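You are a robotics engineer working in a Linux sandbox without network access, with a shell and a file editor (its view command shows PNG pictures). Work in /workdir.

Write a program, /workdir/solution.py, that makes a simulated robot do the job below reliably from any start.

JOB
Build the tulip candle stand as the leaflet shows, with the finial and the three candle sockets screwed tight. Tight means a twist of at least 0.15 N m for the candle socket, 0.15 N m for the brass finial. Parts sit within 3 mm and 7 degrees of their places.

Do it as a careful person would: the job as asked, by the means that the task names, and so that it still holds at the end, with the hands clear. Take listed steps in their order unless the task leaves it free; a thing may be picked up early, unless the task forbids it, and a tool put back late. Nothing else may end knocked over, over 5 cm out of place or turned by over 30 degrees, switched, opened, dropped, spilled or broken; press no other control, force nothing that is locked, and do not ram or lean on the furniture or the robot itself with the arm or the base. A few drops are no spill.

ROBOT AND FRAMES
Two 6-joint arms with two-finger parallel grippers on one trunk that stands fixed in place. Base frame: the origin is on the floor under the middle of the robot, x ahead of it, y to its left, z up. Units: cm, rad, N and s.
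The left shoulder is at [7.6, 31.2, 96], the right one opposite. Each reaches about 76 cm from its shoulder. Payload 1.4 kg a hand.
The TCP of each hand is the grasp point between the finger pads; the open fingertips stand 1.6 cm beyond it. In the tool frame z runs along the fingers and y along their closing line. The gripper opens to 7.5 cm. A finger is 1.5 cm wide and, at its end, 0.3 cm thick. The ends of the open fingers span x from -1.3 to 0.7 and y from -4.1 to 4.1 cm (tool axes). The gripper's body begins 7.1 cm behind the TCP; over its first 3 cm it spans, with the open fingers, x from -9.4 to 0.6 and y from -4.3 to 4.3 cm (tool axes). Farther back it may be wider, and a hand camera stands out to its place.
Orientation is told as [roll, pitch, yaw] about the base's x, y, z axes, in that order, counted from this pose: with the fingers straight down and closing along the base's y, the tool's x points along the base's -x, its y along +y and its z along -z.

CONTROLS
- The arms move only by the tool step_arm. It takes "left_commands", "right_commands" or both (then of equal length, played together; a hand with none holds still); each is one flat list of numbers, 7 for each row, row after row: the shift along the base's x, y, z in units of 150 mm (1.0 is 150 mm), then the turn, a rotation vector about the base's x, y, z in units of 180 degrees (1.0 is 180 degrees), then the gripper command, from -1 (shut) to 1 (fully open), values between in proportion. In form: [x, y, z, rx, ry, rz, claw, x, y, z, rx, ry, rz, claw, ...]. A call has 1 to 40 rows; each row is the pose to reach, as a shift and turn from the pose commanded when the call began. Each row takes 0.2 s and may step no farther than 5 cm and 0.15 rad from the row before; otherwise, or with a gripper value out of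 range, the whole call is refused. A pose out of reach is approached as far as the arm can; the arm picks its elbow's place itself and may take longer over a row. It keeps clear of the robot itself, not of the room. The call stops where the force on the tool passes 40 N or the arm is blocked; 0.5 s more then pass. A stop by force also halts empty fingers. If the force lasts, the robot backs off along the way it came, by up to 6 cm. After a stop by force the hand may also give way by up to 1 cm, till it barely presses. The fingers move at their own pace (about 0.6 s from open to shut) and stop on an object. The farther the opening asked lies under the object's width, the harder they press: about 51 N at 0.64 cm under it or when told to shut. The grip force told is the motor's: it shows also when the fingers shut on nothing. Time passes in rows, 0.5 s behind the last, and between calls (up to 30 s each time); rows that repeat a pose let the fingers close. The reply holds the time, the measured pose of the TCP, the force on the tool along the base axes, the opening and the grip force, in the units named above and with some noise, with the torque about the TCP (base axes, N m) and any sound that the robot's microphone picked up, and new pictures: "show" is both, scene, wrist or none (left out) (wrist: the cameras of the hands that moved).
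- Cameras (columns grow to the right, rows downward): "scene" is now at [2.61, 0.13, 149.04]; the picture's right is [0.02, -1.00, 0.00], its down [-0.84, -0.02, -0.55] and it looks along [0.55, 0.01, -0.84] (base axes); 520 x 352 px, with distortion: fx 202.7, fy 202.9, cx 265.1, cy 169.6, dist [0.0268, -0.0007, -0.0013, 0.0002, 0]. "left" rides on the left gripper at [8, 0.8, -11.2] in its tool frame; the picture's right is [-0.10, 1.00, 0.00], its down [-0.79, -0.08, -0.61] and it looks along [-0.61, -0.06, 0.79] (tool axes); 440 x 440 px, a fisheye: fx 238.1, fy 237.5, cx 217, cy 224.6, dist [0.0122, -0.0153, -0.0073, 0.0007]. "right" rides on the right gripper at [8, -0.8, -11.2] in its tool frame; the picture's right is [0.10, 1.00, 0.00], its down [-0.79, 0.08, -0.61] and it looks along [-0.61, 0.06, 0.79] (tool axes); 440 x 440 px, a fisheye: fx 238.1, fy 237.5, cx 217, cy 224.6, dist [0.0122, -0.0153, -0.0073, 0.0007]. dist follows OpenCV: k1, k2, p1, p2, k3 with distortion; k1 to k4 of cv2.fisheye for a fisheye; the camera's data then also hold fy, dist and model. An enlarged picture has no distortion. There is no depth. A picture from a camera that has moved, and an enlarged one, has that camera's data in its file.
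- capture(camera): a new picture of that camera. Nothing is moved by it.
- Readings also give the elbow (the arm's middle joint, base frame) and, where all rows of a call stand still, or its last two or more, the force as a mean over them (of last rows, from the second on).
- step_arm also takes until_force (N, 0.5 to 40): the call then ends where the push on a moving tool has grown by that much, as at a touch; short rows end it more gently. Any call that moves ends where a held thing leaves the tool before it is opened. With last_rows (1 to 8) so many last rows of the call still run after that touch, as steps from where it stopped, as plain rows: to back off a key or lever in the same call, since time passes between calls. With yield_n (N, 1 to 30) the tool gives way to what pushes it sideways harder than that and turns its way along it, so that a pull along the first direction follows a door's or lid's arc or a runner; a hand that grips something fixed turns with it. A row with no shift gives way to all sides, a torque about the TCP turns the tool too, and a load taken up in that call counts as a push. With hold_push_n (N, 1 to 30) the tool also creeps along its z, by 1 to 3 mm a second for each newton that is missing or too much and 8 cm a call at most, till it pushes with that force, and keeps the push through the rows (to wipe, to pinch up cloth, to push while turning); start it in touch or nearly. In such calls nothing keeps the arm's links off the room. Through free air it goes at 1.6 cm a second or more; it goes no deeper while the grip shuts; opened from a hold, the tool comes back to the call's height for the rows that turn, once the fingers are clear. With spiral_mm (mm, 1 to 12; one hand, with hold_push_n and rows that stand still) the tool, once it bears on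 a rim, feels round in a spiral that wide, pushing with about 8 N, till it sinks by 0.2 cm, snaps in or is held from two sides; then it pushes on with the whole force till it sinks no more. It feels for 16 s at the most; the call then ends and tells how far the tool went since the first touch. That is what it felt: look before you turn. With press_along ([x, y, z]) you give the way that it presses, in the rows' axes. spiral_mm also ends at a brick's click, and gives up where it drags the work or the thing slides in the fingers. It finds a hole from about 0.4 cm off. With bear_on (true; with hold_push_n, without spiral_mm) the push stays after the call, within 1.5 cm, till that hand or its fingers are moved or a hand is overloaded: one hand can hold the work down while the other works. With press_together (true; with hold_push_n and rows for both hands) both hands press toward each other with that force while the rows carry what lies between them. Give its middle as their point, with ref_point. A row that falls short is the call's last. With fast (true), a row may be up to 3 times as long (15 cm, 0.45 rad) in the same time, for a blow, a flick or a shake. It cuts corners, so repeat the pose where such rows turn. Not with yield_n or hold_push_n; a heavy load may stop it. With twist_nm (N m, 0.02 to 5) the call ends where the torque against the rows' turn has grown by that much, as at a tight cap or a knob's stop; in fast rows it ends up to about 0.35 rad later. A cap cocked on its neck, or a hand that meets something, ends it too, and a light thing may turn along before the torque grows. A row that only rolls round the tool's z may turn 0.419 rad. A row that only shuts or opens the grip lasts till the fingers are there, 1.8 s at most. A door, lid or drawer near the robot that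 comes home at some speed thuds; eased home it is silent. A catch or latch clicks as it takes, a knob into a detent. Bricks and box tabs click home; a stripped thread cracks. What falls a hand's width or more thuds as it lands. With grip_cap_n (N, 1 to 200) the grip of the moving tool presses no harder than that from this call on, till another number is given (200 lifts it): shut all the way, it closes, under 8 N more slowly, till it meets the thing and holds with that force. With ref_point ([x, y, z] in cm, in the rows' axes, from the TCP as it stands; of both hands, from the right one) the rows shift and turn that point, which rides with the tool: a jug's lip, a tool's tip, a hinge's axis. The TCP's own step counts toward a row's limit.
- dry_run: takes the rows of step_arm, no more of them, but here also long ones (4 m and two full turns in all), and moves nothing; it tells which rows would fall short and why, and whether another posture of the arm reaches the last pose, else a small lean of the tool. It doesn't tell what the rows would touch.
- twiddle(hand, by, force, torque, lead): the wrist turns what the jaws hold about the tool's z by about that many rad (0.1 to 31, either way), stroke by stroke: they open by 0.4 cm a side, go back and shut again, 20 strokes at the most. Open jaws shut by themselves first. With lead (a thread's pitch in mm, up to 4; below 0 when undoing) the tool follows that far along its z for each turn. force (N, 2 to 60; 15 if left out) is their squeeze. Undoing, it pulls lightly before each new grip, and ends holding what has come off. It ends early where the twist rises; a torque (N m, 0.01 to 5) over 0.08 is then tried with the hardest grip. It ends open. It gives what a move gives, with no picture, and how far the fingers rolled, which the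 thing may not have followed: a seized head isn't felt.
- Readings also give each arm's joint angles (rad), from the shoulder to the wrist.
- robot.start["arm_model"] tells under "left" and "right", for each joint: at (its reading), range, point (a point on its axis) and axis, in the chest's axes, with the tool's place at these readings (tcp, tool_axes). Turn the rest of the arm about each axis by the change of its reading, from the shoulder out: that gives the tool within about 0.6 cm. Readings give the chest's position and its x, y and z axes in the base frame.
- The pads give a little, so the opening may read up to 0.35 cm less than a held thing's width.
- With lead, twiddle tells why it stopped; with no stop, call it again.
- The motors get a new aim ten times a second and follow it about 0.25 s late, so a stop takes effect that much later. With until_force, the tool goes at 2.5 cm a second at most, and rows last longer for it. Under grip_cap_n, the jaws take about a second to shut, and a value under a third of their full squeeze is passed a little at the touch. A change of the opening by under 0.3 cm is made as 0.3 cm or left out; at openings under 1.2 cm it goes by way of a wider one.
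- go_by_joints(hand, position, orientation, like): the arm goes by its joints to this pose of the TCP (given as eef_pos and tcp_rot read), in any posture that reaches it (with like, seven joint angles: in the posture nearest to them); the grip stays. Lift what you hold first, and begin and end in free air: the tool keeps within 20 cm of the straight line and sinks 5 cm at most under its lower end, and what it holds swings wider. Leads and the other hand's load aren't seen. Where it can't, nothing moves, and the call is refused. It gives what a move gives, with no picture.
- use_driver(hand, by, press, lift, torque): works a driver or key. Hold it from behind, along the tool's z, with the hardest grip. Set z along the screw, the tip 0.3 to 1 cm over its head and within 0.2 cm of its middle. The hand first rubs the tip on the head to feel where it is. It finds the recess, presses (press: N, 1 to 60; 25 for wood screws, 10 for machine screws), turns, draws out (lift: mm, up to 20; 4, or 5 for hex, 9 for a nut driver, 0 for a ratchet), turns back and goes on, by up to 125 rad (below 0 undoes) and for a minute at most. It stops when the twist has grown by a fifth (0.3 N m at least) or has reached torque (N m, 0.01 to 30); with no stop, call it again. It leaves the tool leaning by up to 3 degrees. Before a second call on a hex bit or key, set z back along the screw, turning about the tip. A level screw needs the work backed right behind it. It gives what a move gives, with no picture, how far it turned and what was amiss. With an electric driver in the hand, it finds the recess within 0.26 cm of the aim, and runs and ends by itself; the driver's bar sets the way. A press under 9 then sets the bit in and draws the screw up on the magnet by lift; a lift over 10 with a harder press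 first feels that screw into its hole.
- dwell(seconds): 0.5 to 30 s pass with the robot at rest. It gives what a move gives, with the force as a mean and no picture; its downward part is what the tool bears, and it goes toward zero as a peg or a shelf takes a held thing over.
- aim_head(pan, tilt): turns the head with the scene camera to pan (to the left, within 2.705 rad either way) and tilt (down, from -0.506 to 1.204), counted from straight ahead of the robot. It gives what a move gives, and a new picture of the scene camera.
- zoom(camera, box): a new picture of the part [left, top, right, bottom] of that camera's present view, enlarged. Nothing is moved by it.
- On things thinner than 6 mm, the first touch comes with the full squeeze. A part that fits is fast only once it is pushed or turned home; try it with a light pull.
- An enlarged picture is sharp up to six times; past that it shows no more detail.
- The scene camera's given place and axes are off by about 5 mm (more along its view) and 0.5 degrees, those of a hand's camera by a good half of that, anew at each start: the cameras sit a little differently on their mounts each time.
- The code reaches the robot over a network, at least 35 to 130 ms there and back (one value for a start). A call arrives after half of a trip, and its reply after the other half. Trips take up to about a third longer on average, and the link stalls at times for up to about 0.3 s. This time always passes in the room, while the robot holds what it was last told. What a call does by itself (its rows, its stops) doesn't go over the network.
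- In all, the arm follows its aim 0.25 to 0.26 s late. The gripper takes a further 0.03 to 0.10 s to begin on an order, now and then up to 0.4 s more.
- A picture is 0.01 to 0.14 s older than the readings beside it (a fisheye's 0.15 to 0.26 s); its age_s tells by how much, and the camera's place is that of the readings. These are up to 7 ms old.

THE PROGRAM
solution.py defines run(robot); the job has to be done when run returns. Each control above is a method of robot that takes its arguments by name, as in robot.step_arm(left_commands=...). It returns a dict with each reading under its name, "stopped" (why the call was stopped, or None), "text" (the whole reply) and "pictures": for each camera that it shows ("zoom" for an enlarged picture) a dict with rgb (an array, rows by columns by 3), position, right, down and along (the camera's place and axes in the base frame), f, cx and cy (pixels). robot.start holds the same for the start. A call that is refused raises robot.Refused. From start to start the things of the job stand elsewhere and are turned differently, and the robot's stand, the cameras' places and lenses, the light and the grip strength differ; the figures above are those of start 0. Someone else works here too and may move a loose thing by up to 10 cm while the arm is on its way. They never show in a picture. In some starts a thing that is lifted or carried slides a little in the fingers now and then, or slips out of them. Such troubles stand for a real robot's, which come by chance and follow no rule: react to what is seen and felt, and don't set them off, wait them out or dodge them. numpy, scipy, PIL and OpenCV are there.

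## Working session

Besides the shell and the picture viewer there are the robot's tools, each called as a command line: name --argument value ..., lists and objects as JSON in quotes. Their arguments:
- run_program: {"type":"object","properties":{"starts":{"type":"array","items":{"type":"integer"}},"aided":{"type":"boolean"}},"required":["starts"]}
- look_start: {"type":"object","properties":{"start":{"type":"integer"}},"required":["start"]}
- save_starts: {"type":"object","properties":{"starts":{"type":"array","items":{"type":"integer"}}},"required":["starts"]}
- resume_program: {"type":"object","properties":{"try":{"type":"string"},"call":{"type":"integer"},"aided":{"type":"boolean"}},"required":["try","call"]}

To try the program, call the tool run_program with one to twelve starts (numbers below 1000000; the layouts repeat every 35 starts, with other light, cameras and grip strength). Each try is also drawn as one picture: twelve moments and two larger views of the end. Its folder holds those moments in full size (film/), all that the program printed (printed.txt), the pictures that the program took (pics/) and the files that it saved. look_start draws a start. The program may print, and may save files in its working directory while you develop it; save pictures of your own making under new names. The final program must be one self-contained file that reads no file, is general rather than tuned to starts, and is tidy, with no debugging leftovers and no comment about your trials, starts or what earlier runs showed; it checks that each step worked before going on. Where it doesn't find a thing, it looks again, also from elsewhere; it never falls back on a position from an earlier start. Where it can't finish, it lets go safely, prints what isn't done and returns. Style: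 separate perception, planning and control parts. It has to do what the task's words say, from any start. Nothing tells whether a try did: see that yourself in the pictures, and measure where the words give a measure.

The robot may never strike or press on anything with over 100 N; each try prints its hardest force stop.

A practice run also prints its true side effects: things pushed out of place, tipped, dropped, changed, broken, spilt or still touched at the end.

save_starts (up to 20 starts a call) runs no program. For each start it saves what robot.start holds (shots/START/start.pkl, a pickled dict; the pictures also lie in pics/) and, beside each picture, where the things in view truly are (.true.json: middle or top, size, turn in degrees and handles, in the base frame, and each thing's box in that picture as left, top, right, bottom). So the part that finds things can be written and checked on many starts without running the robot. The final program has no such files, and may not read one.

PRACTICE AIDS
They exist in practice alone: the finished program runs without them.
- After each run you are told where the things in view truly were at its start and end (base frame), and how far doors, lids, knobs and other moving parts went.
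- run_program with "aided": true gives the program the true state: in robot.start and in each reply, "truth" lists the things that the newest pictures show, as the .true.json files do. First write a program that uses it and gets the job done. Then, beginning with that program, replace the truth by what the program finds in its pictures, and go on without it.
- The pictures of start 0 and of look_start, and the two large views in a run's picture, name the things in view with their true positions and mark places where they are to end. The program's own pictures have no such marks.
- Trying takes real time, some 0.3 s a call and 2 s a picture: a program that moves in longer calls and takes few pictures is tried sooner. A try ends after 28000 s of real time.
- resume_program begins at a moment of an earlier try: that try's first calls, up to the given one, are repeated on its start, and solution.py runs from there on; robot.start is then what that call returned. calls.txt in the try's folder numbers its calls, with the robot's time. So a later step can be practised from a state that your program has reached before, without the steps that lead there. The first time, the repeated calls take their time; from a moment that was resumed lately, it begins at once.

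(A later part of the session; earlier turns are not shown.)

```bash
cd /workdir; cat src/70_skills*
```

```text
# =====================================================================================
# Control: handling the parts
# =====================================================================================

STROKE_TWIST, TIGHT_TWIST, FIRM_SQUEEZE, PROOF_TURN = 0.22, 0.28, 48, 15 * DEG
TOUCH = 3.5


class Hands:
    """What the arms do with the parts, each move checked by the cameras or by feel."""

    def __init__(self, eyes, plan):
        self.eyes, self.plan = eyes, plan
        self.watchers = []

    def go(self, arm, goal, opening=None):
        arm.opening = opening or arm.opening
        arm.follow(self.plan.route(arm, goal))

    def is_out(self, arm):
        return np.linalg.norm((arm.at - self.plan.rest_pose(arm))[:3, 3]) > 4

    def rest(self, arm):
        if self.is_out(arm):
            self.go(arm, self.plan.rest_pose(arm))

    def withdraw(self, arm, height):
        arm.follow(self.plan.way_up(arm, height))

    def calibrate(self, arm, tray):
        """Learns how an arm's readings and camera are off, by looking at a tray and at the foot."""
        eyes, foot = self.eyes, self.eyes.foot
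        self.go(arm, self.plan.viewpoint(arm, np.r_[tray, 0]), FULL_OPENING)
        eyes.fit([eyes.whole(arm)], [arm, *(part for part in eyes.loose if np.linalg.norm(part.middle[:2] - tray) < 20)])
        if eyes.lost:
            eyes.search_with(arm)
        for turn, opening in ((30 * DEG, FULL_OPENING), (-30 * DEG, 3.0)):
            self.go(arm, self.plan.viewpoint(arm, foot.at[:3, 3], turn * arm.sign, 35 * DEG, 7), opening)
            if opening == FULL_OPENING:
                foot.loosen(spread(2, 0, 0, 2))
                self.confirm(eyes.fit([eyes.whole(arm)], [arm, foot]), foot)
            self.confirm(eyes.look([arm], (foot.at[:3, 3] + 12 * Z + arm.at[:3, 3]) / 2, 7), foot)

    def confirm(self, fit, part, least=CLEAR):
        """Makes sure that a part, or the foot with all that is on it, shows in the pictures of a fit."""
        if fit.support(self.eyes.stand if part is self.eyes.foot else [part]) < least:
            fit.undo()
            if part in self.eyes.loose:
                self.eyes.doubt(part)
            raise Trouble('the %s is not where it was' % part.kind)

    def examine(self, part):
        """Looks closely, with the head and with a hand, at a part that was found out of its place."""
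        eyes, centre = self.eyes, part.middle
        overhead = eyes.zoom(None, centre, part.kind.size + 3)
        arm = min(eyes.arms, key=lambda arm: np.linalg.norm(centre - arm.chain.base) + 15 * bool(arm.held))
        self.go(arm, self.plan.viewpoint(arm, centre))
        eyes.fit([eyes.whole(arm)], [arm, *(other for other in eyes.near(centre, 15) if not other.rivals)])
        eyes.examine(part, [overhead, eyes.zoom(arm, centre, part.kind.size + 4)])
        self.rest(arm)

    def approach(self, arm, part, goal, lift):
        """Brings the open fingers straight down round a part; goal tells the tool's pose from where the part is seen."""
        kind = part.kind
        centre = lambda: apply(part.at, (3, 0, 11) if kind is FOOT else (kind.middle + kind.grip_point) / 2)
        radius = 1.25 * min(kind.size, 5)
        self.go(arm, self.plan.overhead(arm, goal(), lift), kind.opening)
        if part in self.eyes.loose:
            self.eyes.check_round(arm, part.middle)
        arm.move(shifted(goal(), lift * Z), 1.0)
        part.loosen(spread(0.3, 1, 0.05, 3) if is_lying(part.at) else spread(0.15, 0, 0, 0.1 if kind.round else 1))
        for _ in range(3):
            self.confirm(self.eyes.look([arm], centre() + Z, max(7, radius)), part)
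            off = np.linalg.norm(goal()[:2, 3] - arm.at[:2, 3])
            if off > 0.3:
                arm.move(shifted(goal(), lift * Z), 0.5)
            if off < 0.8:
                break
        for _ in range(2):
            arm.move(goal(), 0.5)
            touches, short = arm.force[2] > TOUCH, arm.at[2, 3] - goal()[2, 3]
            if touches or short < 0.4:
                break
        if short > 0.7:
            raise Trouble('the fingers met something on their way to the %s' % kind)
        self.confirm(self.eyes.look([arm], centre(), max(4.5, radius)), part, 0.25)
        end = goal()
        if touches:
            end[2, 3] = max(end[2, 3], arm.at[2, 3] + 0.15)
            arm.move(end, 0.3)
        arm.settle(end, 0 * Z, np.array([1, 1, 0.7, 4, 4, 4]), 0.13)

    def clasp(self, arm, kind, squeeze):
        arm.grip(0, squeeze)
        if not arm.grips(kind):
            arm.grip(0)
        if not arm.grips(kind):
            raise Trouble('the fingers missed the %s' % kind)

    def pick(self, arm, part, tilt, azimuth):
        kind, turn = part.kind, azimuth - part.yaw
        self.approach(arm, part, lambda: grasp(kind, part.at, part.yaw + turn, tilt), kind.lift)
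        self.clasp(arm, kind, kind.squeeze)
        if part.shape is not kind.shape:
            self.eyes.holders.append(part.at[:3, 3])
        if part.seat:
            part.seat.fill(None)
            part.rest = np.eye(4)
        part.attach(arm, np.r_[0.05, 0.3, 0.05, np.array([2, 1, 2]) * DEG])
        arm.held, part.shape = part, kind.shape
        part.centre_in_hand()
        arm.move(shifted(arm.at, 3 * Z), 0.4)
        self.check_load(arm, self.eyes.look([arm], part.middle, max(4, 1.3 * kind.size)))

    def check_load(self, arm, fit):
        """Makes sure that the held part is seen as it lies in the fingers."""
        part = arm.held
        if not arm.grips(part.kind):
            raise Trouble('the %s has slipped' % part.kind)
        if fit.support([part]) < 0.5 or not part.kind.round:
            fit.retry(part, fit.promising(part, part.big_slips()))
            self.confirm(fit, part, 0.25)

    def inspect(self, part, seat, radius):
        """Looks at a part and at its seat together."""
        kind = part.kind
        mouth, under = apply(seat.at, (0, 0, min(seat.entry, 2.5))), apply(part.at, (min(1, kind.grip_at), 0, min(kind.height / 2, 2)))
        return self.eyes.look(self.watchers, (mouth + under) / 2, max(radius, np.linalg.norm(mouth - under) / 2 + 2.5))

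    def align(self, arm, seat, azimuth, height=None, tolerance=0.06, tries=6):
        part = arm.held
        height = seat.miss(part)[2] if height is None else height
        weights = np.array([1, 1, 0.25, 3.5, 3.5, 0.3 if part.kind.round else 3.5])
        arm.settle(holding_at(part, seat, height, azimuth), part.local[:3, 3], weights, tolerance, tries)

    def line_up(self, arm, seat, azimuth):
        """Brings the held part to just above its seat, with the other hand's camera watching from the side."""
        part, watcher = arm.held, self.plan.other(arm)
        self.rest(watcher)
        self.go(arm, holding_at(part, seat, self.plan.hover(seat), azimuth))
        watcher.opening = FULL_OPENING
        track = self.plan.way_to_watch(watcher, apply(seat.at, (0, 0, min(seat.entry, 4))), holding_at(part, seat, 0, azimuth))
        self.watchers = [arm, watcher] if track else [arm]
        if track:
            watcher.follow(track)
        self.eyes.foot.loosen(spread(0.15, 0, 0, 0.7))
        if seat.parent is not self.eyes.foot:
            seat.parent.loosen(spread(0.01, 0.3))
        part.allow_slip(0.15, 3 * DEG)
        fit = self.inspect(part, seat, 7)
        self.confirm(fit, self.eyes.foot, 0.28)
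        self.check_load(arm, fit)
        if np.hypot(*seat.miss(part)[:2]) > 0.4:
            arm.move(holding_at(part, seat, seat.miss(part)[2], azimuth), 0.4)
        arm.move(holding_at(part, seat, seat.entry + 1.1, azimuth), 0.5)
        self.poise(arm, seat, azimuth)

    def poise(self, arm, seat, azimuth):
        """Sets the held part exactly over its seat."""
        part = arm.held
        arm.move(holding_at(part, seat, seat.entry + 0.45, azimuth), 0.3)
        part.allow_slip(0.05, DEG)
        self.check_load(arm, self.inspect(part, seat, 4.5))
        self.align(arm, seat, azimuth, seat.entry + 0.3, 0.12 if part.kind is GLASS else 0.06)

    def feed(self, arm, seat, azimuth):
        """Feeds a branch's peg into its pocket in short steps and looks after each, as it may catch and swing unfelt.

        The peg is kept toward the wrist's side of the pocket, where it does not dig in.
        """
        part = arm.held
        side = (apply(arm.at, -17 * Z) - part.at[:3, 3]) * (1, 1, 0)
        side /= max(np.linalg.norm(side), 6)
        height = lambda: seat.miss(part)[2]
        ease = lambda to, lean: arm.move(shifted(holding_at(part, seat, to, azimuth), lean * side), 0.25, arm.bearing_force)
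        for _ in range(14):
            goal = max(min(height() - 0.7, seat.entry - 0.55), -0.05)
            ease(goal, 0.08 if goal > 0 else 0.04)
            if height() > goal + 0.35:
                ease(height() + 0.1, 0.2)
                ease(goal, 0.16)
            self.review(arm, seat)
            if seat.holds(part) and height() < 0.2:
                return
            if height() > seat.entry - 0.3:
                arm.move(shifted(arm.at, (seat.entry + 0.7 - height()) * Z), 0.3)
                self.poise(arm, seat, azimuth)
            elif np.linalg.norm(seat.miss(part)[3:]) > 1.5 * DEG:
                ease(height() + 0.05, 0.04)
        raise Trouble('the %s does not go into its pocket' % part.kind)

    def review(self, arm, seat):
        """Looks how the held part stands to its seat after it may have touched that."""
        arm.held.allow_slip(0.05, 4 * DEG)
        self.eyes.foot.loosen(spread(0.03, 0, 0, 0.3))
        self.check_load(arm, self.inspect(arm.held, seat, 4.5))

    def lower(self, arm, seat, azimuth):
        """Lets the held part down on its seat, or on the first turn of its thread, and presses lightly."""
        part = arm.held
        end = seat.entry - 0.3 if part.kind.screws else 0.0
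        stops = (seat.entry - 1.5, 3.3, 2.0) if part.kind is GLASS else (seat.entry - 0.4, seat.entry - 1.1)
        for attempt in range(4):
            for height in [stop for stop in stops if stop > end + 0.4] + [end]:
                arm.move(shifted(arm.at, (height - seat.miss(part)[2]) * Z), 0.25, arm.bearing_force)
                if seat.miss(part)[2] > height + 0.45:
                    break
                if part.kind is GLASS and height == 3.3:
                    self.check_load(arm, self.inspect(part, seat, 5.5))
                if height > end:
                    self.align(arm, seat, azimuth, None, 0.09, 2)
            arm.bear(-2.0 * Z)
            self.review(arm, seat)
            if seat.miss(part)[2] < end + (0.2 if part.kind.screws else 0.3) and np.hypot(*seat.miss(part)[:2]) < 0.3:
                return
            arm.move(shifted(arm.at, (seat.entry + 0.9 - seat.miss(part)[2]) * Z), 0.3)
            self.poise(arm, seat, azimuth)
        raise Trouble('the %s does not go on its place' % part.kind)

    def let_go(self, arm, seat):
        part = arm.held
        arm.bear(0 * Z)
        part.attach(seat.parent, spread(0.05, 1))
        arm.held = None
        seat.fill(part)
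        arm.grip(part.kind.opening)

    def check_seated(self, seat):
        """Makes sure that a part that was let go sits where it belongs."""
        part = seat.part
        last = part.local
        home = seat.local @ upright((0, 0, 0), azimuth_of((inv(seat.local) @ last)[:3, 0]) * part.kind.round)
        part.put(seat.parent, home, spread(0.12, 2, 0.12, 0.1 if part.kind.round else 2))
        self.eyes.foot.loosen(spread(0.05, 0, 0, 0.5))
        fit = self.inspect(part, seat, max(5, 1.4 * part.kind.size))
        if fit.support([part]) < 0.45:
            fit.retry(part, [difference(last, home)])
        if fit.support([part]) < 0.25:
            self.eyes.lose(part)
            raise Trouble('the %s is not to be seen on its place' % part.kind)
        if not seat.holds(part):
            raise Trouble('the %s does not sit right' % part.kind)

    def turn(self, arm, seat, angle):
        """Turns the gripped part clockwise by an angle; tells whether it met a twist on the way."""
        axis, start, parts = seat.at[:3, 3], arm.at, math.ceil(angle / (95 * DEG))
        for index in range(parts):
            shares = (index + eased(math.ceil(angle / parts / 0.1) + 1)) / parts
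            track = arm.track([turned_about(start, axis, -share * angle) for share in shares])
            try:
                arm.follow(track, -1.5 * Z, twist_nm=STROKE_TWIST)
            except Stop as stop:
                if arm.grips(seat.kind) and 'force' in str(stop):
                    raise
                return True
            if arm.torque[2] > 0.8 * STROKE_TWIST:
                return True
        return False

    def is_tight(self, arm, seat):
        """Turns the gripped part on in small steps; it is tight if the twist at rest rises high, or stays up as the pads slide."""
        start, twists = arm.at, []
        for share in np.arange(1, 7) / 6:
            arm.follow(arm.track([turned_about(start, seat.at[:3, 3], -share * PROOF_TURN)]), -1.5 * Z)
            twists.append(arm.torque[2])
            if twists[-1] > TIGHT_TWIST:
                return True
        return min(twists[-2:]) > STROKE_TWIST

    def start_thread(self, arm, seat):
        """Gives the held part its first turn, where there is room for that, and tries by a light pull that its thread took."""
        self.rest(self.plan.other(arm))
        self.watchers = [arm]
        angle = self.plan.first_stroke(arm, seat)
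        if angle > 85 * DEG:
            self.turn(arm, seat, angle)
            before = arm.at
            arm.bear(2.5 * Z)
            if arm.at[2, 3] - before[2, 3] > 0.4:
                raise Trouble('the thread of the %s has not taken' % seat.kind)

    def swing(self, arm, seat, azimuth, tilt):
        """Takes the open fingers round a screwed part to another azimuth and tilt."""
        at = pose((*seat.at[:2, 3], seat.part.at[2, 3]))
        now, leaning = attitude(arm.at)
        bearing = self.plan.bearing(arm, at[:3, 3])
        now, azimuth = (bearing + wrap(angle - bearing) for angle in (now, azimuth))
        count = math.ceil(max(abs(azimuth - now), abs(tilt - leaning)) / 0.1) + 3
        arm.follow(arm.track([grasp(seat.kind, at, now + t * (azimuth - now), leaning + t * (tilt - leaning))
                              for t in eased(count)]))

    def screw(self, arm, seat):
        """Screws a part in, stroke by stroke, and tries its tightness whenever a stroke has met a twist or it looks home."""
        part, kind = seat.part, seat.kind
        _, tilt, first, angle = self.plan.choose_stroke(arm, seat)
        if tilt is None:
            raise Trouble('there is no room to turn the %s' % kind)
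        home = tight = False
        for count in range(round(24 * math.pi / angle)):
            self.swing(arm, seat, first, tilt)
            if count % 3 == 0 or home:
                part.loosen(spread(0.02, 0.3, 0.15, 0))
                self.eyes.foot.loosen(spread(0.08, 0, 0, 0.7))
                self.confirm(self.inspect(part, seat, 5), part, 0.25)
            home = home or seat.miss(part)[2] < 0.03
            arm.settle(grasp(kind, pose((*seat.at[:2, 3], part.at[2, 3])), first, tilt), 0 * Z,
                       np.array([1, 1, 0.5, 3, 3, 0.3]), 0.2, 3)
            self.clasp(arm, kind, FIRM_SQUEEZE if home else kind.squeeze)
            tight = home and self.is_tight(arm, seat)
            home = tight or self.turn(arm, seat, angle - home * PROOF_TURN)
            arm.bear(0 * Z)
            arm.grip(kind.opening)
            if tight:
                return self.swing(arm, seat, first - angle / 2, max(tilt, 20 * DEG))
        raise Trouble('the %s does not get tight' % kind)

    def put_down(self, arm, seat=None):
        """Sets the held part on a free place, which is handy for a seat if one is given, and lets it go."""
        part, tool = arm.held, self.plan.choose_spot(arm, seat)
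        self.go(arm, shifted(tool, 2.5 * Z))
        arm.move(tool, 0.3, arm.bearing_force)
        arm.bear(-2.0 * Z)
        self.release(arm)
        self.withdraw(arm, part.kind.lift)

    def release(self, arm):
        part = arm.held
        arm.bear(0 * Z)
        part.attach(self.eyes.table, spread(0.3, 2))
        arm.held = None
        arm.grip(part.kind.opening)

    def tow(self, arm, tilt, poses):
        """Draws the foot through some poses by the end of a bracket, lifting it just enough to ease it along."""
        foot = self.eyes.foot
        turn = round(wrap(azimuth_of(poses[0][:3, 0]) - foot.yaw) / THIRD) * THIRD
        foot.nominal = foot.nominal @ upright((0, 0, 0), turn)
        self.approach(arm, foot, lambda: grasp(FOOT, foot.at, foot.yaw + math.pi, tilt), 3.5)
        self.clasp(arm, FOOT, FOOT.squeeze)
        hold = inv(foot.at) @ arm.at
        try:
            arm.bear(8 * Z)
            for leg in range(3):
                tools = [at @ hold for at in poses[6 * leg:6 * leg + 7]]
                path = [between(a, b, t) for a, b in zip(tools[:-1], tools[1:])
                        for t in np.linspace(0, 1, 1 + math.ceil(np.linalg.norm((a - b)[:3, 3]) / 0.45))[1:]]
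                if path:
                    arm.follow(arm.track(path), 8 * Z + 5 * poses[6][:3, 0] * (leg == 1))
        finally:
            at = arm.at @ inv(hold)
            arm.slacken(upright((*at[:2, 3], foot.at[2, 3]), azimuth_of(at[:3, 0])) @ hold)
            at = arm.at @ inv(hold)
            foot.put(self.eyes.table, upright((*at[:2, 3], 0), azimuth_of(at[:3, 0])), spread(0.5, 0.02, 0.01, 3))
            arm.grip(3.5)
        self.withdraw(arm, 4.5)
        self.confirm(self.eyes.look([arm], foot.at[:3, 3] + 10 * Z, 8), foot)
```

```bash
cd /workdir; cat src/50_plan*
```

```text
# =====================================================================================
# Planning: grasps, viewpoints and ways through free air
# =====================================================================================

AZIMUTHS = np.arange(-180, 180, 10) * DEG
TILTS = np.array([30, 35, 25, 40, 20, 45, 15, 10]) * DEG
LOOSE_TOP = TRAY_FLOOR + GLASS.height

# Balls (along the link, across it, radius) that stand for the upper arm, the forearm and the wrist.
LINK_BALLS = ([(along, 0, 4.7) for along in np.linspace(4, 26, 6)],
              [(4, -4.5, 5.8), (10, -3, 4.2), (15, -3, 4.4), (20, -2, 4.3), (25, -0.3, 5.3)],
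              [(2.8, 0.6, 4.4), (9.9, -2.7, 3.6), (5.9, 3.2, 3.6)])
# How far forward, sideways and up the plate that carries the arms and the head's post reach.
TRUNK = np.array([(16.0, 42.5, 86.2), (1.0, 4.0, 150.0)])


def grasp(kind, at, azimuth, tilt):
    """The tool's pose that grips a part at a pose; azimuth and tilt are counted as if the part were set upright."""
    axes = turn_between(Z, at[:3, 2]) @ pointing(azimuth, tilt)
    ahead = np.cross(axes[:, 1], at[:3, 2])
    tip = apply(at, (kind.grip_at, 0, kind.tip_height + 1.1 * max(0.0, -math.sin(tilt))))
    return pose(tip - (0.56 * math.cos(tilt) - 0.4 * math.sin(tilt)) * ahead - axes @ FINGER_TIP, axes)


def holds(at, to_mount):
    """The tilts, the best first, and for each the azimuths, with which a part may be gripped to mount or else to move it."""
    if not is_lying(at):
        return [(tilt, AZIMUTHS) for tilt in TILTS]
    along = azimuth_of(at[:3, 2])
    if to_mount:
        return [(tilt * DEG, [along]) for tilt in (72, 80, 65, 90)]
    return [((lean + 90 * side) * DEG, [along + math.pi * (side < 0)]) for lean in (10, 0, 20, 30, -15) for side in (1, -1)]


def holding_at(part, seat, height, azimuth):
    """The tool's pose that holds its part a height above a seat."""
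    there = seat.at @ pose(height * Z)
    if part.kind.round:
        there = there @ upright((0, 0, 0), azimuth - attitude(there @ inv(part.local))[0])
    return there @ inv(part.local)


@lru_cache(maxsize=64)
def hand_balls(opening):
    """Balls (x, y, z, radius) in the tool's axes that stand for the fingers, the gripper and the camera."""
    balls = []
    for side in (1, -1):
        sections = (FINGER_SECTIONS + (0, opening / 2, 0)) * (1, side, 1)
        for near, far in zip(sections[:-1], sections[1:]):
            for share in (0, 0.33, 0.67):
                corners = near + share * (far - near)
                balls += [(*point, 0.05) for point in (*corners, (corners[0] + corners[1]) / 2, (corners[2] + corners[3]) / 2)]
    balls += [(x, y, -9, 2.2) for x in (-7.6, -4.4, -1.2) for y in (-4, 0, 4)]
    balls += [(-4.4, 0, z, 3.4) for z in (-13, -17)]
    balls += [(8.5, 0, -12, 2.3), (5, 0, -12.5, 1.3), (2, 0, -12.5, 1.3)]
    return np.array(balls)


def part_balls(kind):
    """Balls in the part's axes that stand for its underside and flanks."""
    return np.array([(x + radius * math.cos(a), y + radius * math.sin(a), z, 0.05) for x, y, radius, low, high in kind.bulk
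                     for a in np.arange(8) * math.pi / 4 for z in (low, high)])


def placed(balls, at):
    return np.c_[apply(at, balls[:, :3]), balls[:, 3]]


def apart(balls, others):
    """The gap between two sets of balls."""
    return float(np.min(cdist(balls[:, :3], others[:, :3]) - balls[:, 3:] - others[:, 3]))


def box_gaps(beyond):
    """Distances from a box, from how far points lie beyond its faces along the last axis."""
    return np.linalg.norm(np.maximum(beyond, 0), axis=-1) + np.minimum(beyond.max(axis=-1), 0)


class Posture:
    """Balls that stand for an arm at some joint readings: as the robot reckons them, and where they truly are."""

    def __init__(self, arm, joints, opening):
        tool, slope, points = arm.chain.forward(joints)
        links = []
        for start, end, balls in zip(points[1:], points[2:], map(np.array, LINK_BALLS)):
            along = unit(end - start)
            links.append(np.c_[start + balls[:, :2] @ (along, np.cross(slope[3:, 1], along)), balls[:, 2]])
        self.hand = placed(hand_balls(round(opening, 1)), tool)
        self.inner = np.vstack([[(*(arm.chain.base + height * Z), 5.2) for height in (-3, 1, 5)], links[0]])
        self.outer = np.vstack([*links[1:], self.hand])
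        self.whole = np.vstack([self.inner, self.outer])
        self.at = arm.tool_at(joints)
        self.balls = placed(self.outer, self.at @ inv(tool))

    def freedom(self, others):
        """How far the arm is from where the robot would halt it: at its trunk, at itself or at postures of the other arm."""
        points = np.c_[self.outer[:, 0], np.abs(self.outer[:, 1]), self.outer[:, 2]]
        trunk = np.min(box_gaps(points[:, None] - TRUNK) - self.outer[:, 3:])
        return min([trunk - 0.5, apart(self.hand, self.inner) - 0.5] + [apart(self.whole, o.whole) - 1.3 for o in others])


class Obstacles:
    """Things as upright cylinders, a floor, and the trays' rims, which are known too roughly to rule a fingertip out."""

    def __init__(self, cylinders, layout, level, floor):
        self.cylinders = np.vstack(cylinders + [(0, 0, -1e3, 0, 0)])
        self.layout, self.level, self.floor = layout, level, floor

    def clearance(self, balls):
        beyond = np.stack([cdist(balls[:, :2], self.cylinders[:, :2]), np.abs(balls[:, 2:3] - self.cylinders[:, 2])], axis=2)
        things = box_gaps(beyond - self.cylinders[:, 3:]).min(axis=1)
        inward, height = self.layout.lookup(self.layout.on_tray, balls), balls[:, 2] - self.level
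        rims = np.maximum(box_gaps(np.c_[np.abs(inward - 0.4) - 0.6, height - RIM_TOP]), 0.3)
        return float(np.min(np.min([things, rims, height - self.floor], axis=0) - balls[:, 3]))


class Planner:
    """Chooses poses and ways from what the eyes know; it shuns tool poses in which there has been trouble."""

    def __init__(self, eyes, arms):
        self.eyes, self.arms, self.setbacks = eyes, arms, []
        self.resting = {arm: Posture(arm, arm.chain.inverse(self.rest_pose(arm)), FULL_OPENING) for arm in arms}

    def other(self, arm):
        return self.arms[1] if arm is self.arms[0] else self.arms[0]

    def obstacles(self, without=(), floor=-np.inf):
        """All that is on the table but the parts named."""
        eyes = self.eyes
        cylinders = [part.kind.cylinders(part.at) for part in eyes.parts if part not in without]
        cylinders += [(*(holder + 0.9 * Z), 1.45, 0.9) for holder in eyes.holders]
        return Obstacles(cylinders, eyes.layout, eyes.level, floor)

    def around(self, seat, part):
        """What a hand that holds a part on a seat may run into; what lies right under the part is always cleared."""
        under = [other for other in self.eyes.stand if other.seat and np.linalg.norm((other.seat.at - seat.at)[:2, 3]) < 0.5]
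        return self.obstacles([part, *under])

    @staticmethod
    def rest_pose(arm):
        return pose((22, 42 * arm.sign, 99), pointing(0.3 * arm.sign, 25 * DEG))

    @staticmethod
    def posture(arm, joints=None):
        return Posture(arm, arm.joints if joints is None else joints, max(arm.opening, arm.width))

    def viewpoint(self, arm, point, turn=0.0, tilt=15 * DEG, back=11.0):
        """A pose, above all the parts, from which an arm's camera overlooks a point."""
        azimuth, room = self.bearing(arm, point) + turn, self.obstacles()
        for extra in sorted(range(-10, 25, 2), key=abs):
            at = pose(np.r_[point[:2], self.summit() + 5.5] - (back + extra) * heading(azimuth), pointing(azimuth, tilt))
            if self.ease(arm, [at], FULL_OPENING, room) > 0.25:
                return at
        raise NoWay('the %s arm has no viewpoint' % arm.side)

    def summit(self):
        """How high the stand reaches."""
        return max([self.eyes.level + STUD_TOP] + [part.at[2, 3] + part.kind.height for part in self.eyes.stand])

    def overhead(self, arm, tool, lift):
        """The tool's pose lifted till it would clear any loose part or, where that is too much, at least by a lift."""
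        room, clear = self.obstacles(), self.eyes.level + LOOSE_TOP + 2.5 - tool[2, 3]
        heights = (height for height in np.arange(clear, lift, -1.5)
                   if self.ease(arm, [shifted(tool, height * Z)], FULL_OPENING, room) > 0.05)
        return shifted(tool, next(heights, lift) * Z)

    def hover(self, seat):
        """The height above a seat at which a part is clear of the stand, wherever that may have been pushed."""
        return max(seat.entry + 1.8, self.summit() + 0.8 - seat.at[2, 3])

    def way_up(self, arm, height):
        """A track that lifts the tool by a height; where that is out of reach, it also draws back and tilts."""
        start, others = arm.at, [self.posture(self.other(arm))]
        back, least = -heading(attitude(start)[0]), min(0.0, self.posture(arm).freedom(others))
        for lift, slant in product((height, 0.7 * height, 0.4 * height), (0, 0.3, -0.2, 0.6, 1.0)):
            with suppress(NoWay):
                goal = nudged(start, np.r_[lift * (Z + slant * back), -0.25 * slant * start[:3, 1]])
                track = arm.track(line(start, goal, 0.8))
                if self.posture(arm, track[-1]).freedom(others) >= least:
                    return track
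        return [arm.joints]

    def route(self, arm, goal):
        """A track of joint readings from where the arm is up, across and down to a goal.

        If it can, it crosses higher than any loose part reaches, as one may have been moved.
        """
        start, end = arm.at, arm.solve(goal)
        if arm.chain.room(end) < 0.03:
            raise NoWay('the %s arm does not reach' % arm.side)
        room, others = self.obstacles([arm.held], floor=1.5), [self.posture(self.other(arm))]
        load = placed(part_balls(arm.held.kind), arm.held.local) if arm.held else np.zeros((0, 4))

        def gap_at(joints, across=True):
            posture = self.posture(arm, joints)
            balls = np.vstack([posture.balls, placed(load, posture.at)])
            above = max(0.9, balls[:, 2].min() - self.eyes.level - LOOSE_TOP + 1.8) if across else np.inf
            return min(room.clearance(balls), above, 0.6 + 2 * posture.freedom(others))

        def leg(at, joints, height, back):
            """The pose and the readings at the top of the way up from an end, and how narrow that way gets."""
            via = self.raised(arm, at, height, back)
            top, there = arm.solve(via, joints), gap_at(joints, False)
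            if arm.chain.room(top) < 0.05:
                return via, top, -np.inf
            gaps = [gap_at(joints + share * (top - joints), False) for share in (0.25, 0.5, 0.75)]
            return via, top, min([gap for gap in gaps if gap < min(there, 2.0) - 0.3], default=np.inf)

        best = -np.inf, None
        for back, rise in product((0, 5, -6, 10, 15), (0, 2, 4, 6, 8, 10, 12, 15, 18, 21, 24, 27)):
            height = min(start[2, 3], goal[2, 3]) + rise
            vias, tops, gaps = zip(leg(start, arm.joints, height, back), leg(goal, end, height, back))
            if min(gaps) > best[0] + 0.2:
                gap = min(*gaps, *map(gap_at, np.linspace(*tops, 14)))
                best = (gap, vias, *tops) if gap > best[0] + 0.2 else best
            if best[0] >= 2.3:
                break
        if best[0] < 0.6:
            raise NoWay('the %s arm has no free way' % arm.side)
        _, vias, first, last = best
        track = arm.track(line(start, vias[0], 2.5)) if np.abs(difference(vias[0], start)).max() > 0.1 else []
        way = np.linalg.norm(vias[1][:3, 3] - vias[0][:3, 3])
        count = math.ceil(1.5 * max(way / 3.5, np.abs(last - first).max() / 0.12) + 0.5)
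        track += [first + share * (last - first) for share in eased(count)]
        if np.abs(difference(vias[1], goal)).max() > 0.1:
            track += [arm.solve(at, last) for at in line(vias[1], goal, 2.0)]
        return track

    @staticmethod
    def raised(arm, at, height, back):
        """The pose lifted to a height and, where that is far up, drawn back toward the arm's base."""
        lift = max(0.0, height - at[2, 3])
        return shifted(at, lift * Z - back * unit((at[:3, 3] - arm.chain.base) * (1, 1, 0)))

    @staticmethod
    def bearing(arm, point):
        return azimuth_of(point - arm.chain.base)

    def ease(self, arm, poses, opening, room):
        """How comfortable a set of tool poses is: 1 at best, under 0 when out of reach or in the way of something."""
        joints, worst, others = None, 1.0, [self.resting[self.other(arm)]]
        for at in poses:
            joints = arm.solve(at, joints)
            worst = min(worst, (arm.chain.room(joints) - 0.08) / 0.3)
            if worst < 0:
                return worst
            posture = Posture(arm, joints, opening)
            worst = min(worst, room.clearance(posture.balls) - 0.1, posture.freedom(others))
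        return worst

    def way_to_watch(self, arm, point, work):
        """A track, or None, to where an idle arm's camera sees a point, across the view of the other arm at some work."""
        worker, room, options = self.other(arm), self.obstacles(floor=2.0), []
        others = [self.posture(worker), self.posture(worker, worker.solve(work, worker.joints))]
        sight = azimuth_of(point - worker.camera.at[:3, 3])
        for turn in np.arange(-60, 61, 15) * DEG:
            azimuth = self.bearing(arm, point) + turn
            for distance, rise, tilt in ((24, 4, 45), (24, 8, 40), (28, 4, 45), (28, 10, 40), (32, 12, 40)):
                axes = pointing(azimuth, tilt * DEG)
                eye = point - distance * heading(azimuth) + rise * Z
                at = pose(eye - axes @ arm.camera.nominal[:3, 3], axes)
                joints = arm.solve(at)
                if arm.chain.room(joints) > 0.15:
                    posture = Posture(arm, joints, FULL_OPENING)
                    gap = min(room.clearance(posture.balls), 1.2 + posture.freedom(others))
                    cost = 0.08 * distance + 0.05 * rise + 0.2 * abs(turn) - 3 * abs(math.sin(azimuth - sight))
                    if gap > 2.0:
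                        options.append((min(gap, 3.5) - cost - self.dread(at), at))
        for _, at in sorted(options, key=lambda option: -option[0])[:16]:
            with suppress(NoWay):
                return self.route(arm, at)
        return None

    def dread(self, tool):
        """How much a tool pose is like those in which there has been trouble."""
        unlike = [difference(tool, other) * (0.25, 0.25, 0.08, 3, 3, 3) for other in self.setbacks]
        return 0.4 * sum(math.exp(-twist @ twist) for twist in unlike)

    def comfort(self, arm, tools, heights, opening, room, lead=0.0):
        """For each tool pose, how well an arm manages it at some heights above; it likes to point a lead past its bearing."""
        scores = []
        for tool in tools:
            turn = wrap(attitude(tool)[0] - self.bearing(arm, tool[:3, 3]))
            ease = self.ease(arm, [shifted(tool, h * Z) for h in heights], opening, room) if abs(turn) < 1.75 else -1
            scores.append(ease - 0.2 * (turn - lead) ** 2 - self.dread(tool) if ease > 0 else -np.inf)
        return np.array(scores)

    def choose_hold(self, arm, part, at, seat):
        """A score, and the tilt and the azimuth with which an arm best takes a part from a pose, to a seat if there is one."""
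        kind, room, best = part.kind, self.obstacles([part], floor=TRAY_FLOOR - 0.7), (-np.inf, None, None)
        for rank, (tilt, azimuths) in enumerate(holds(at, bool(seat))):
            if best[0] > 1.95 - 0.1 * rank:
                break
            tools = [grasp(kind, at, azimuth, tilt) for azimuth in azimuths]
            scores = self.comfort(arm, tools, (0, kind.lift), kind.opening, room) - 0.1 * rank
            if seat and np.isfinite(scores).any():
                tools = [grasp(kind, seat.at, a, tilt) for a in AZIMUTHS] if kind.round else seat.at @ inv(at) @ tools
                there = self.comfort(arm, tools, (0, max(self.hover(seat), kind.lift)), kind.opening, self.around(seat, part))
                scores += there.max() if kind.round else there
            if scores.max() > best[0]:
                best = scores.max(), tilt, azimuths[np.argmax(scores)]
        return best

    def choose_fetch(self, parts, seat=None):
        """The arm, the part, the tilt and the azimuth with which to take up one of some parts, or None; near ones go first."""
        pairs = sorted(((arm, part) for arm in self.arms for part in parts),
                       key=lambda pair: np.linalg.norm((pair[1].middle - pair[0].chain.base)[:2]))
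        best = -np.inf, None
        for arm, part in pairs:
            score, tilt, azimuth = self.choose_hold(arm, part, part.at, seat)
            if score > best[0]:
                best = score, (arm, part, tilt, azimuth)
            if best[0] > 0.9:
                break
        return best[1]

    def choose_azimuth(self, arm, seat):
        """The azimuth from which an arm best sets the part that it holds on a seat."""
        part = arm.held
        azimuths = AZIMUTHS if part.kind.round else AZIMUTHS[:1]
        scores = self.comfort(arm, [holding_at(part, seat, 0, a) for a in azimuths], (0, self.hover(seat)), part.kind.opening,
                              self.around(seat, part), 0.7 * part.kind.screws)
        if part.kind.round and not np.isfinite(scores).any():
            raise Trouble('the %s cannot be set down as it is held' % part.kind)
        return azimuths[np.argmax(scores)]

    def choose_seat(self, seats):
        """The seat to fill next: the farthest, so that no hand has to reach over what is mounted."""
        arm = min(self.arms, key=lambda arm: min([np.linalg.norm(part.middle - arm.chain.base) for part in self.eyes.loose
                                                  if part.kind is seats[0].kind], default=0))
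        return max(seats, key=lambda seat: np.linalg.norm(apply(seat.at, seat.kind.grip_point) - arm.chain.base))

    def choose_spot(self, arm, seat=None):
        """A tool pose that puts the held part on a free place of a tray, from where it can be taken to a seat if one is given.

        The part is to rest as it did before; where that is out of reach, it is let go just above the tray as it hangs.
        """
        part, layout, floor = arm.held, self.eyes.layout, self.eyes.level + TRAY_FLOOR
        room, balls = self.obstacles([part], floor=TRAY_FLOOR - 0.7), placed(part_balls(part.kind), part.local)
        others = self.obstacles([part])
        resting = (part.rest if is_lying(part.rest) else np.eye(4)) @ inv(part.local)
        resting = rot(-Z * attitude(resting)[0]) @ resting[:3, :3]
        spots = np.array([(*(tray + (x, y)), floor) for tray in layout.trays for x in range(-12, 13, 2) for y in range(-10, 11, 2)])
        options = []
        for spot in spots[layout.lookup(layout.on_tray, spots) > part.kind.size + 1.5]:
            for turn in np.array([0, 45, -45, 80, -80]) * DEG:
                for rank, axes in enumerate([resting, pointing(0, 15 * DEG)][:1 if seat else 2]):
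                    axes = rot(Z * (self.bearing(arm, spot) + turn)) @ axes
                    hull = balls[:, :3] @ axes.T
                    tool = pose(spot - np.r_[hull.mean(axis=0)[:2], hull[:, 2].min()], axes)
                    cost = 0.02 * np.linalg.norm((spot - arm.chain.base)[:2]) + 0.2 * abs(turn) + 4 * rank
                    options.append((cost - min(others.clearance(placed(balls, tool)), 3), tool))
        for _, tool in sorted(options, key=lambda option: option[0]):
            if self.ease(arm, [tool, shifted(tool, part.kind.lift * Z)], part.kind.opening, room) > 0.05 and (
                    not seat or any(self.choose_hold(hand, part, tool @ part.local, seat)[0] > 0.3 for hand in self.arms)):
                return tool
        raise Trouble('there is no good place for the %s' % part.kind)

    def site_cost(self, centres, yaws):
        """How awkward the cups are to reach when the foot stands at these places."""
        turns = yaws[:, None] + np.arange(3) * THIRD
        cups = centres[:, None] + (POCKET_RADIUS + CUP_REACH) * np.stack([np.cos(turns), np.sin(turns)], axis=2)
        cost = 0
        for arm, easy in zip(self.arms, (48, 42)):
            reach = np.linalg.norm(cups - arm.chain.base[:2], axis=2)
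            cost = cost + np.maximum(reach.max(axis=1) - easy, 0) ** 2 + np.maximum(29 - reach.min(axis=1), 0) ** 2
        return cost

    def choose_tow(self, foot, room_at):
        """The arm, and the foot's poses on the way, that bring it to a better place; None if it is good enough.

        Lifted a little by the end of a bracket, the foot swivels on its far edge and slides along that bracket.
        """
        centre, yaw = foot.at[:2, 3], azimuth_of(foot.at[:3, 0])
        now = self.site_cost(centre[None], np.array([yaw]))[0]
        margin = min(FOOT_RADIUS + 1.5, room_at(centre[None])[0] - 0.2)
        grid = np.meshgrid(yaw + np.arange(3) * THIRD, np.arange(-70, 71, 7) * DEG, np.arange(0, 24), np.arange(-49, 50, 7) * DEG)
        start, first, distance, second = (axis.ravel() for axis in grid)

        def place(index, shares):
            along = lambda angle: np.stack([np.cos(angle), np.sin(angle)], axis=-1)
            angle = start[index] + shares[0] * first[index]
            heel = centre - FOOT_HEEL * along(start[index]) + shares[1] * distance[index, None] * along(angle)
            angle = angle + shares[2] * second[index]
            return heel + FOOT_HEEL * along(angle), angle

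        stages = [np.clip(t - np.arange(3), 0, 1) for t in np.linspace(0, 3, 19)]
        cost = self.site_cost(*place(slice(None), (1, 1, 1))) + 4 * (first ** 2 + second ** 2) + 0.1 * distance
        for shares in stages:
            cost[room_at(place(slice(None), shares)[0]) < margin] = np.inf
        cost[np.cos(start) > 0.3] = np.inf
        level = foot.at[2, 3]
        room = self.obstacles([foot])
        for index in np.argsort(cost)[:400]:
            if cost[index] > 0.7 * now - 8:
                break
            poses = [upright((*xy, level), angle) for xy, angle in (place(index, shares) for shares in stages)]
            for arm in sorted(self.arms, key=lambda arm: -heading(start[index]) @ unit(arm.chain.base - foot.at[:3, 3])):
                for tilt in (35 * DEG, 45 * DEG, 55 * DEG):
                    tools = [grasp(FOOT, at, azimuth_of(at[:3, 0]) + math.pi, tilt) for at in poses]
                    if self.ease(arm, [shifted(tools[0], 4 * Z), *tools[::3], shifted(tools[-1], 4 * Z)], FOOT.opening, room) > 0.3:
                        return arm, tilt, poses
        return None

    def free_to_turn(self, arm, kind, tools, room):
        return [self.ease(arm, [tool, shifted(tool, 1.2 * Z)], kind.opening, room) > 0.1 for tool in tools]

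    def first_stroke(self, arm, seat):
        """How far an arm can turn the part that it holds on a seat clockwise."""
        angles = np.arange(1, 19) * 10 * DEG
        tools = [turned_about(arm.at, seat.at[:3, 3], -angle) for angle in angles]
        return angles[max(0, [*self.free_to_turn(arm, seat.kind, tools, self.around(seat, arm.held)), False].index(False) - 1)]

    def choose_stroke(self, arm, seat):
        """A score, the tilt, the first azimuth and the angle of the best strokes by which an arm can screw a part in."""
        kind, room, best = seat.kind, self.around(seat, seat.part), (-np.inf, None, None, None)
        turns = self.bearing(arm, seat.at[:3, 3]) + np.arange(90, -91, -10) * DEG
        for tilt in np.arange(5, 41, 5) * DEG:
            if best[0] > math.pi - tilt:
                break
            first = 0
            for last, free in enumerate(self.free_to_turn(arm, kind, [grasp(kind, seat.at, a, tilt) for a in turns], room)):
                first = first if free else last + 1
                if last > first + 2 and turns[first] - turns[last] - tilt > best[0]:
                    best = turns[first] - turns[last] - tilt, tilt, turns[first], turns[first] - turns[last]
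        return best
```

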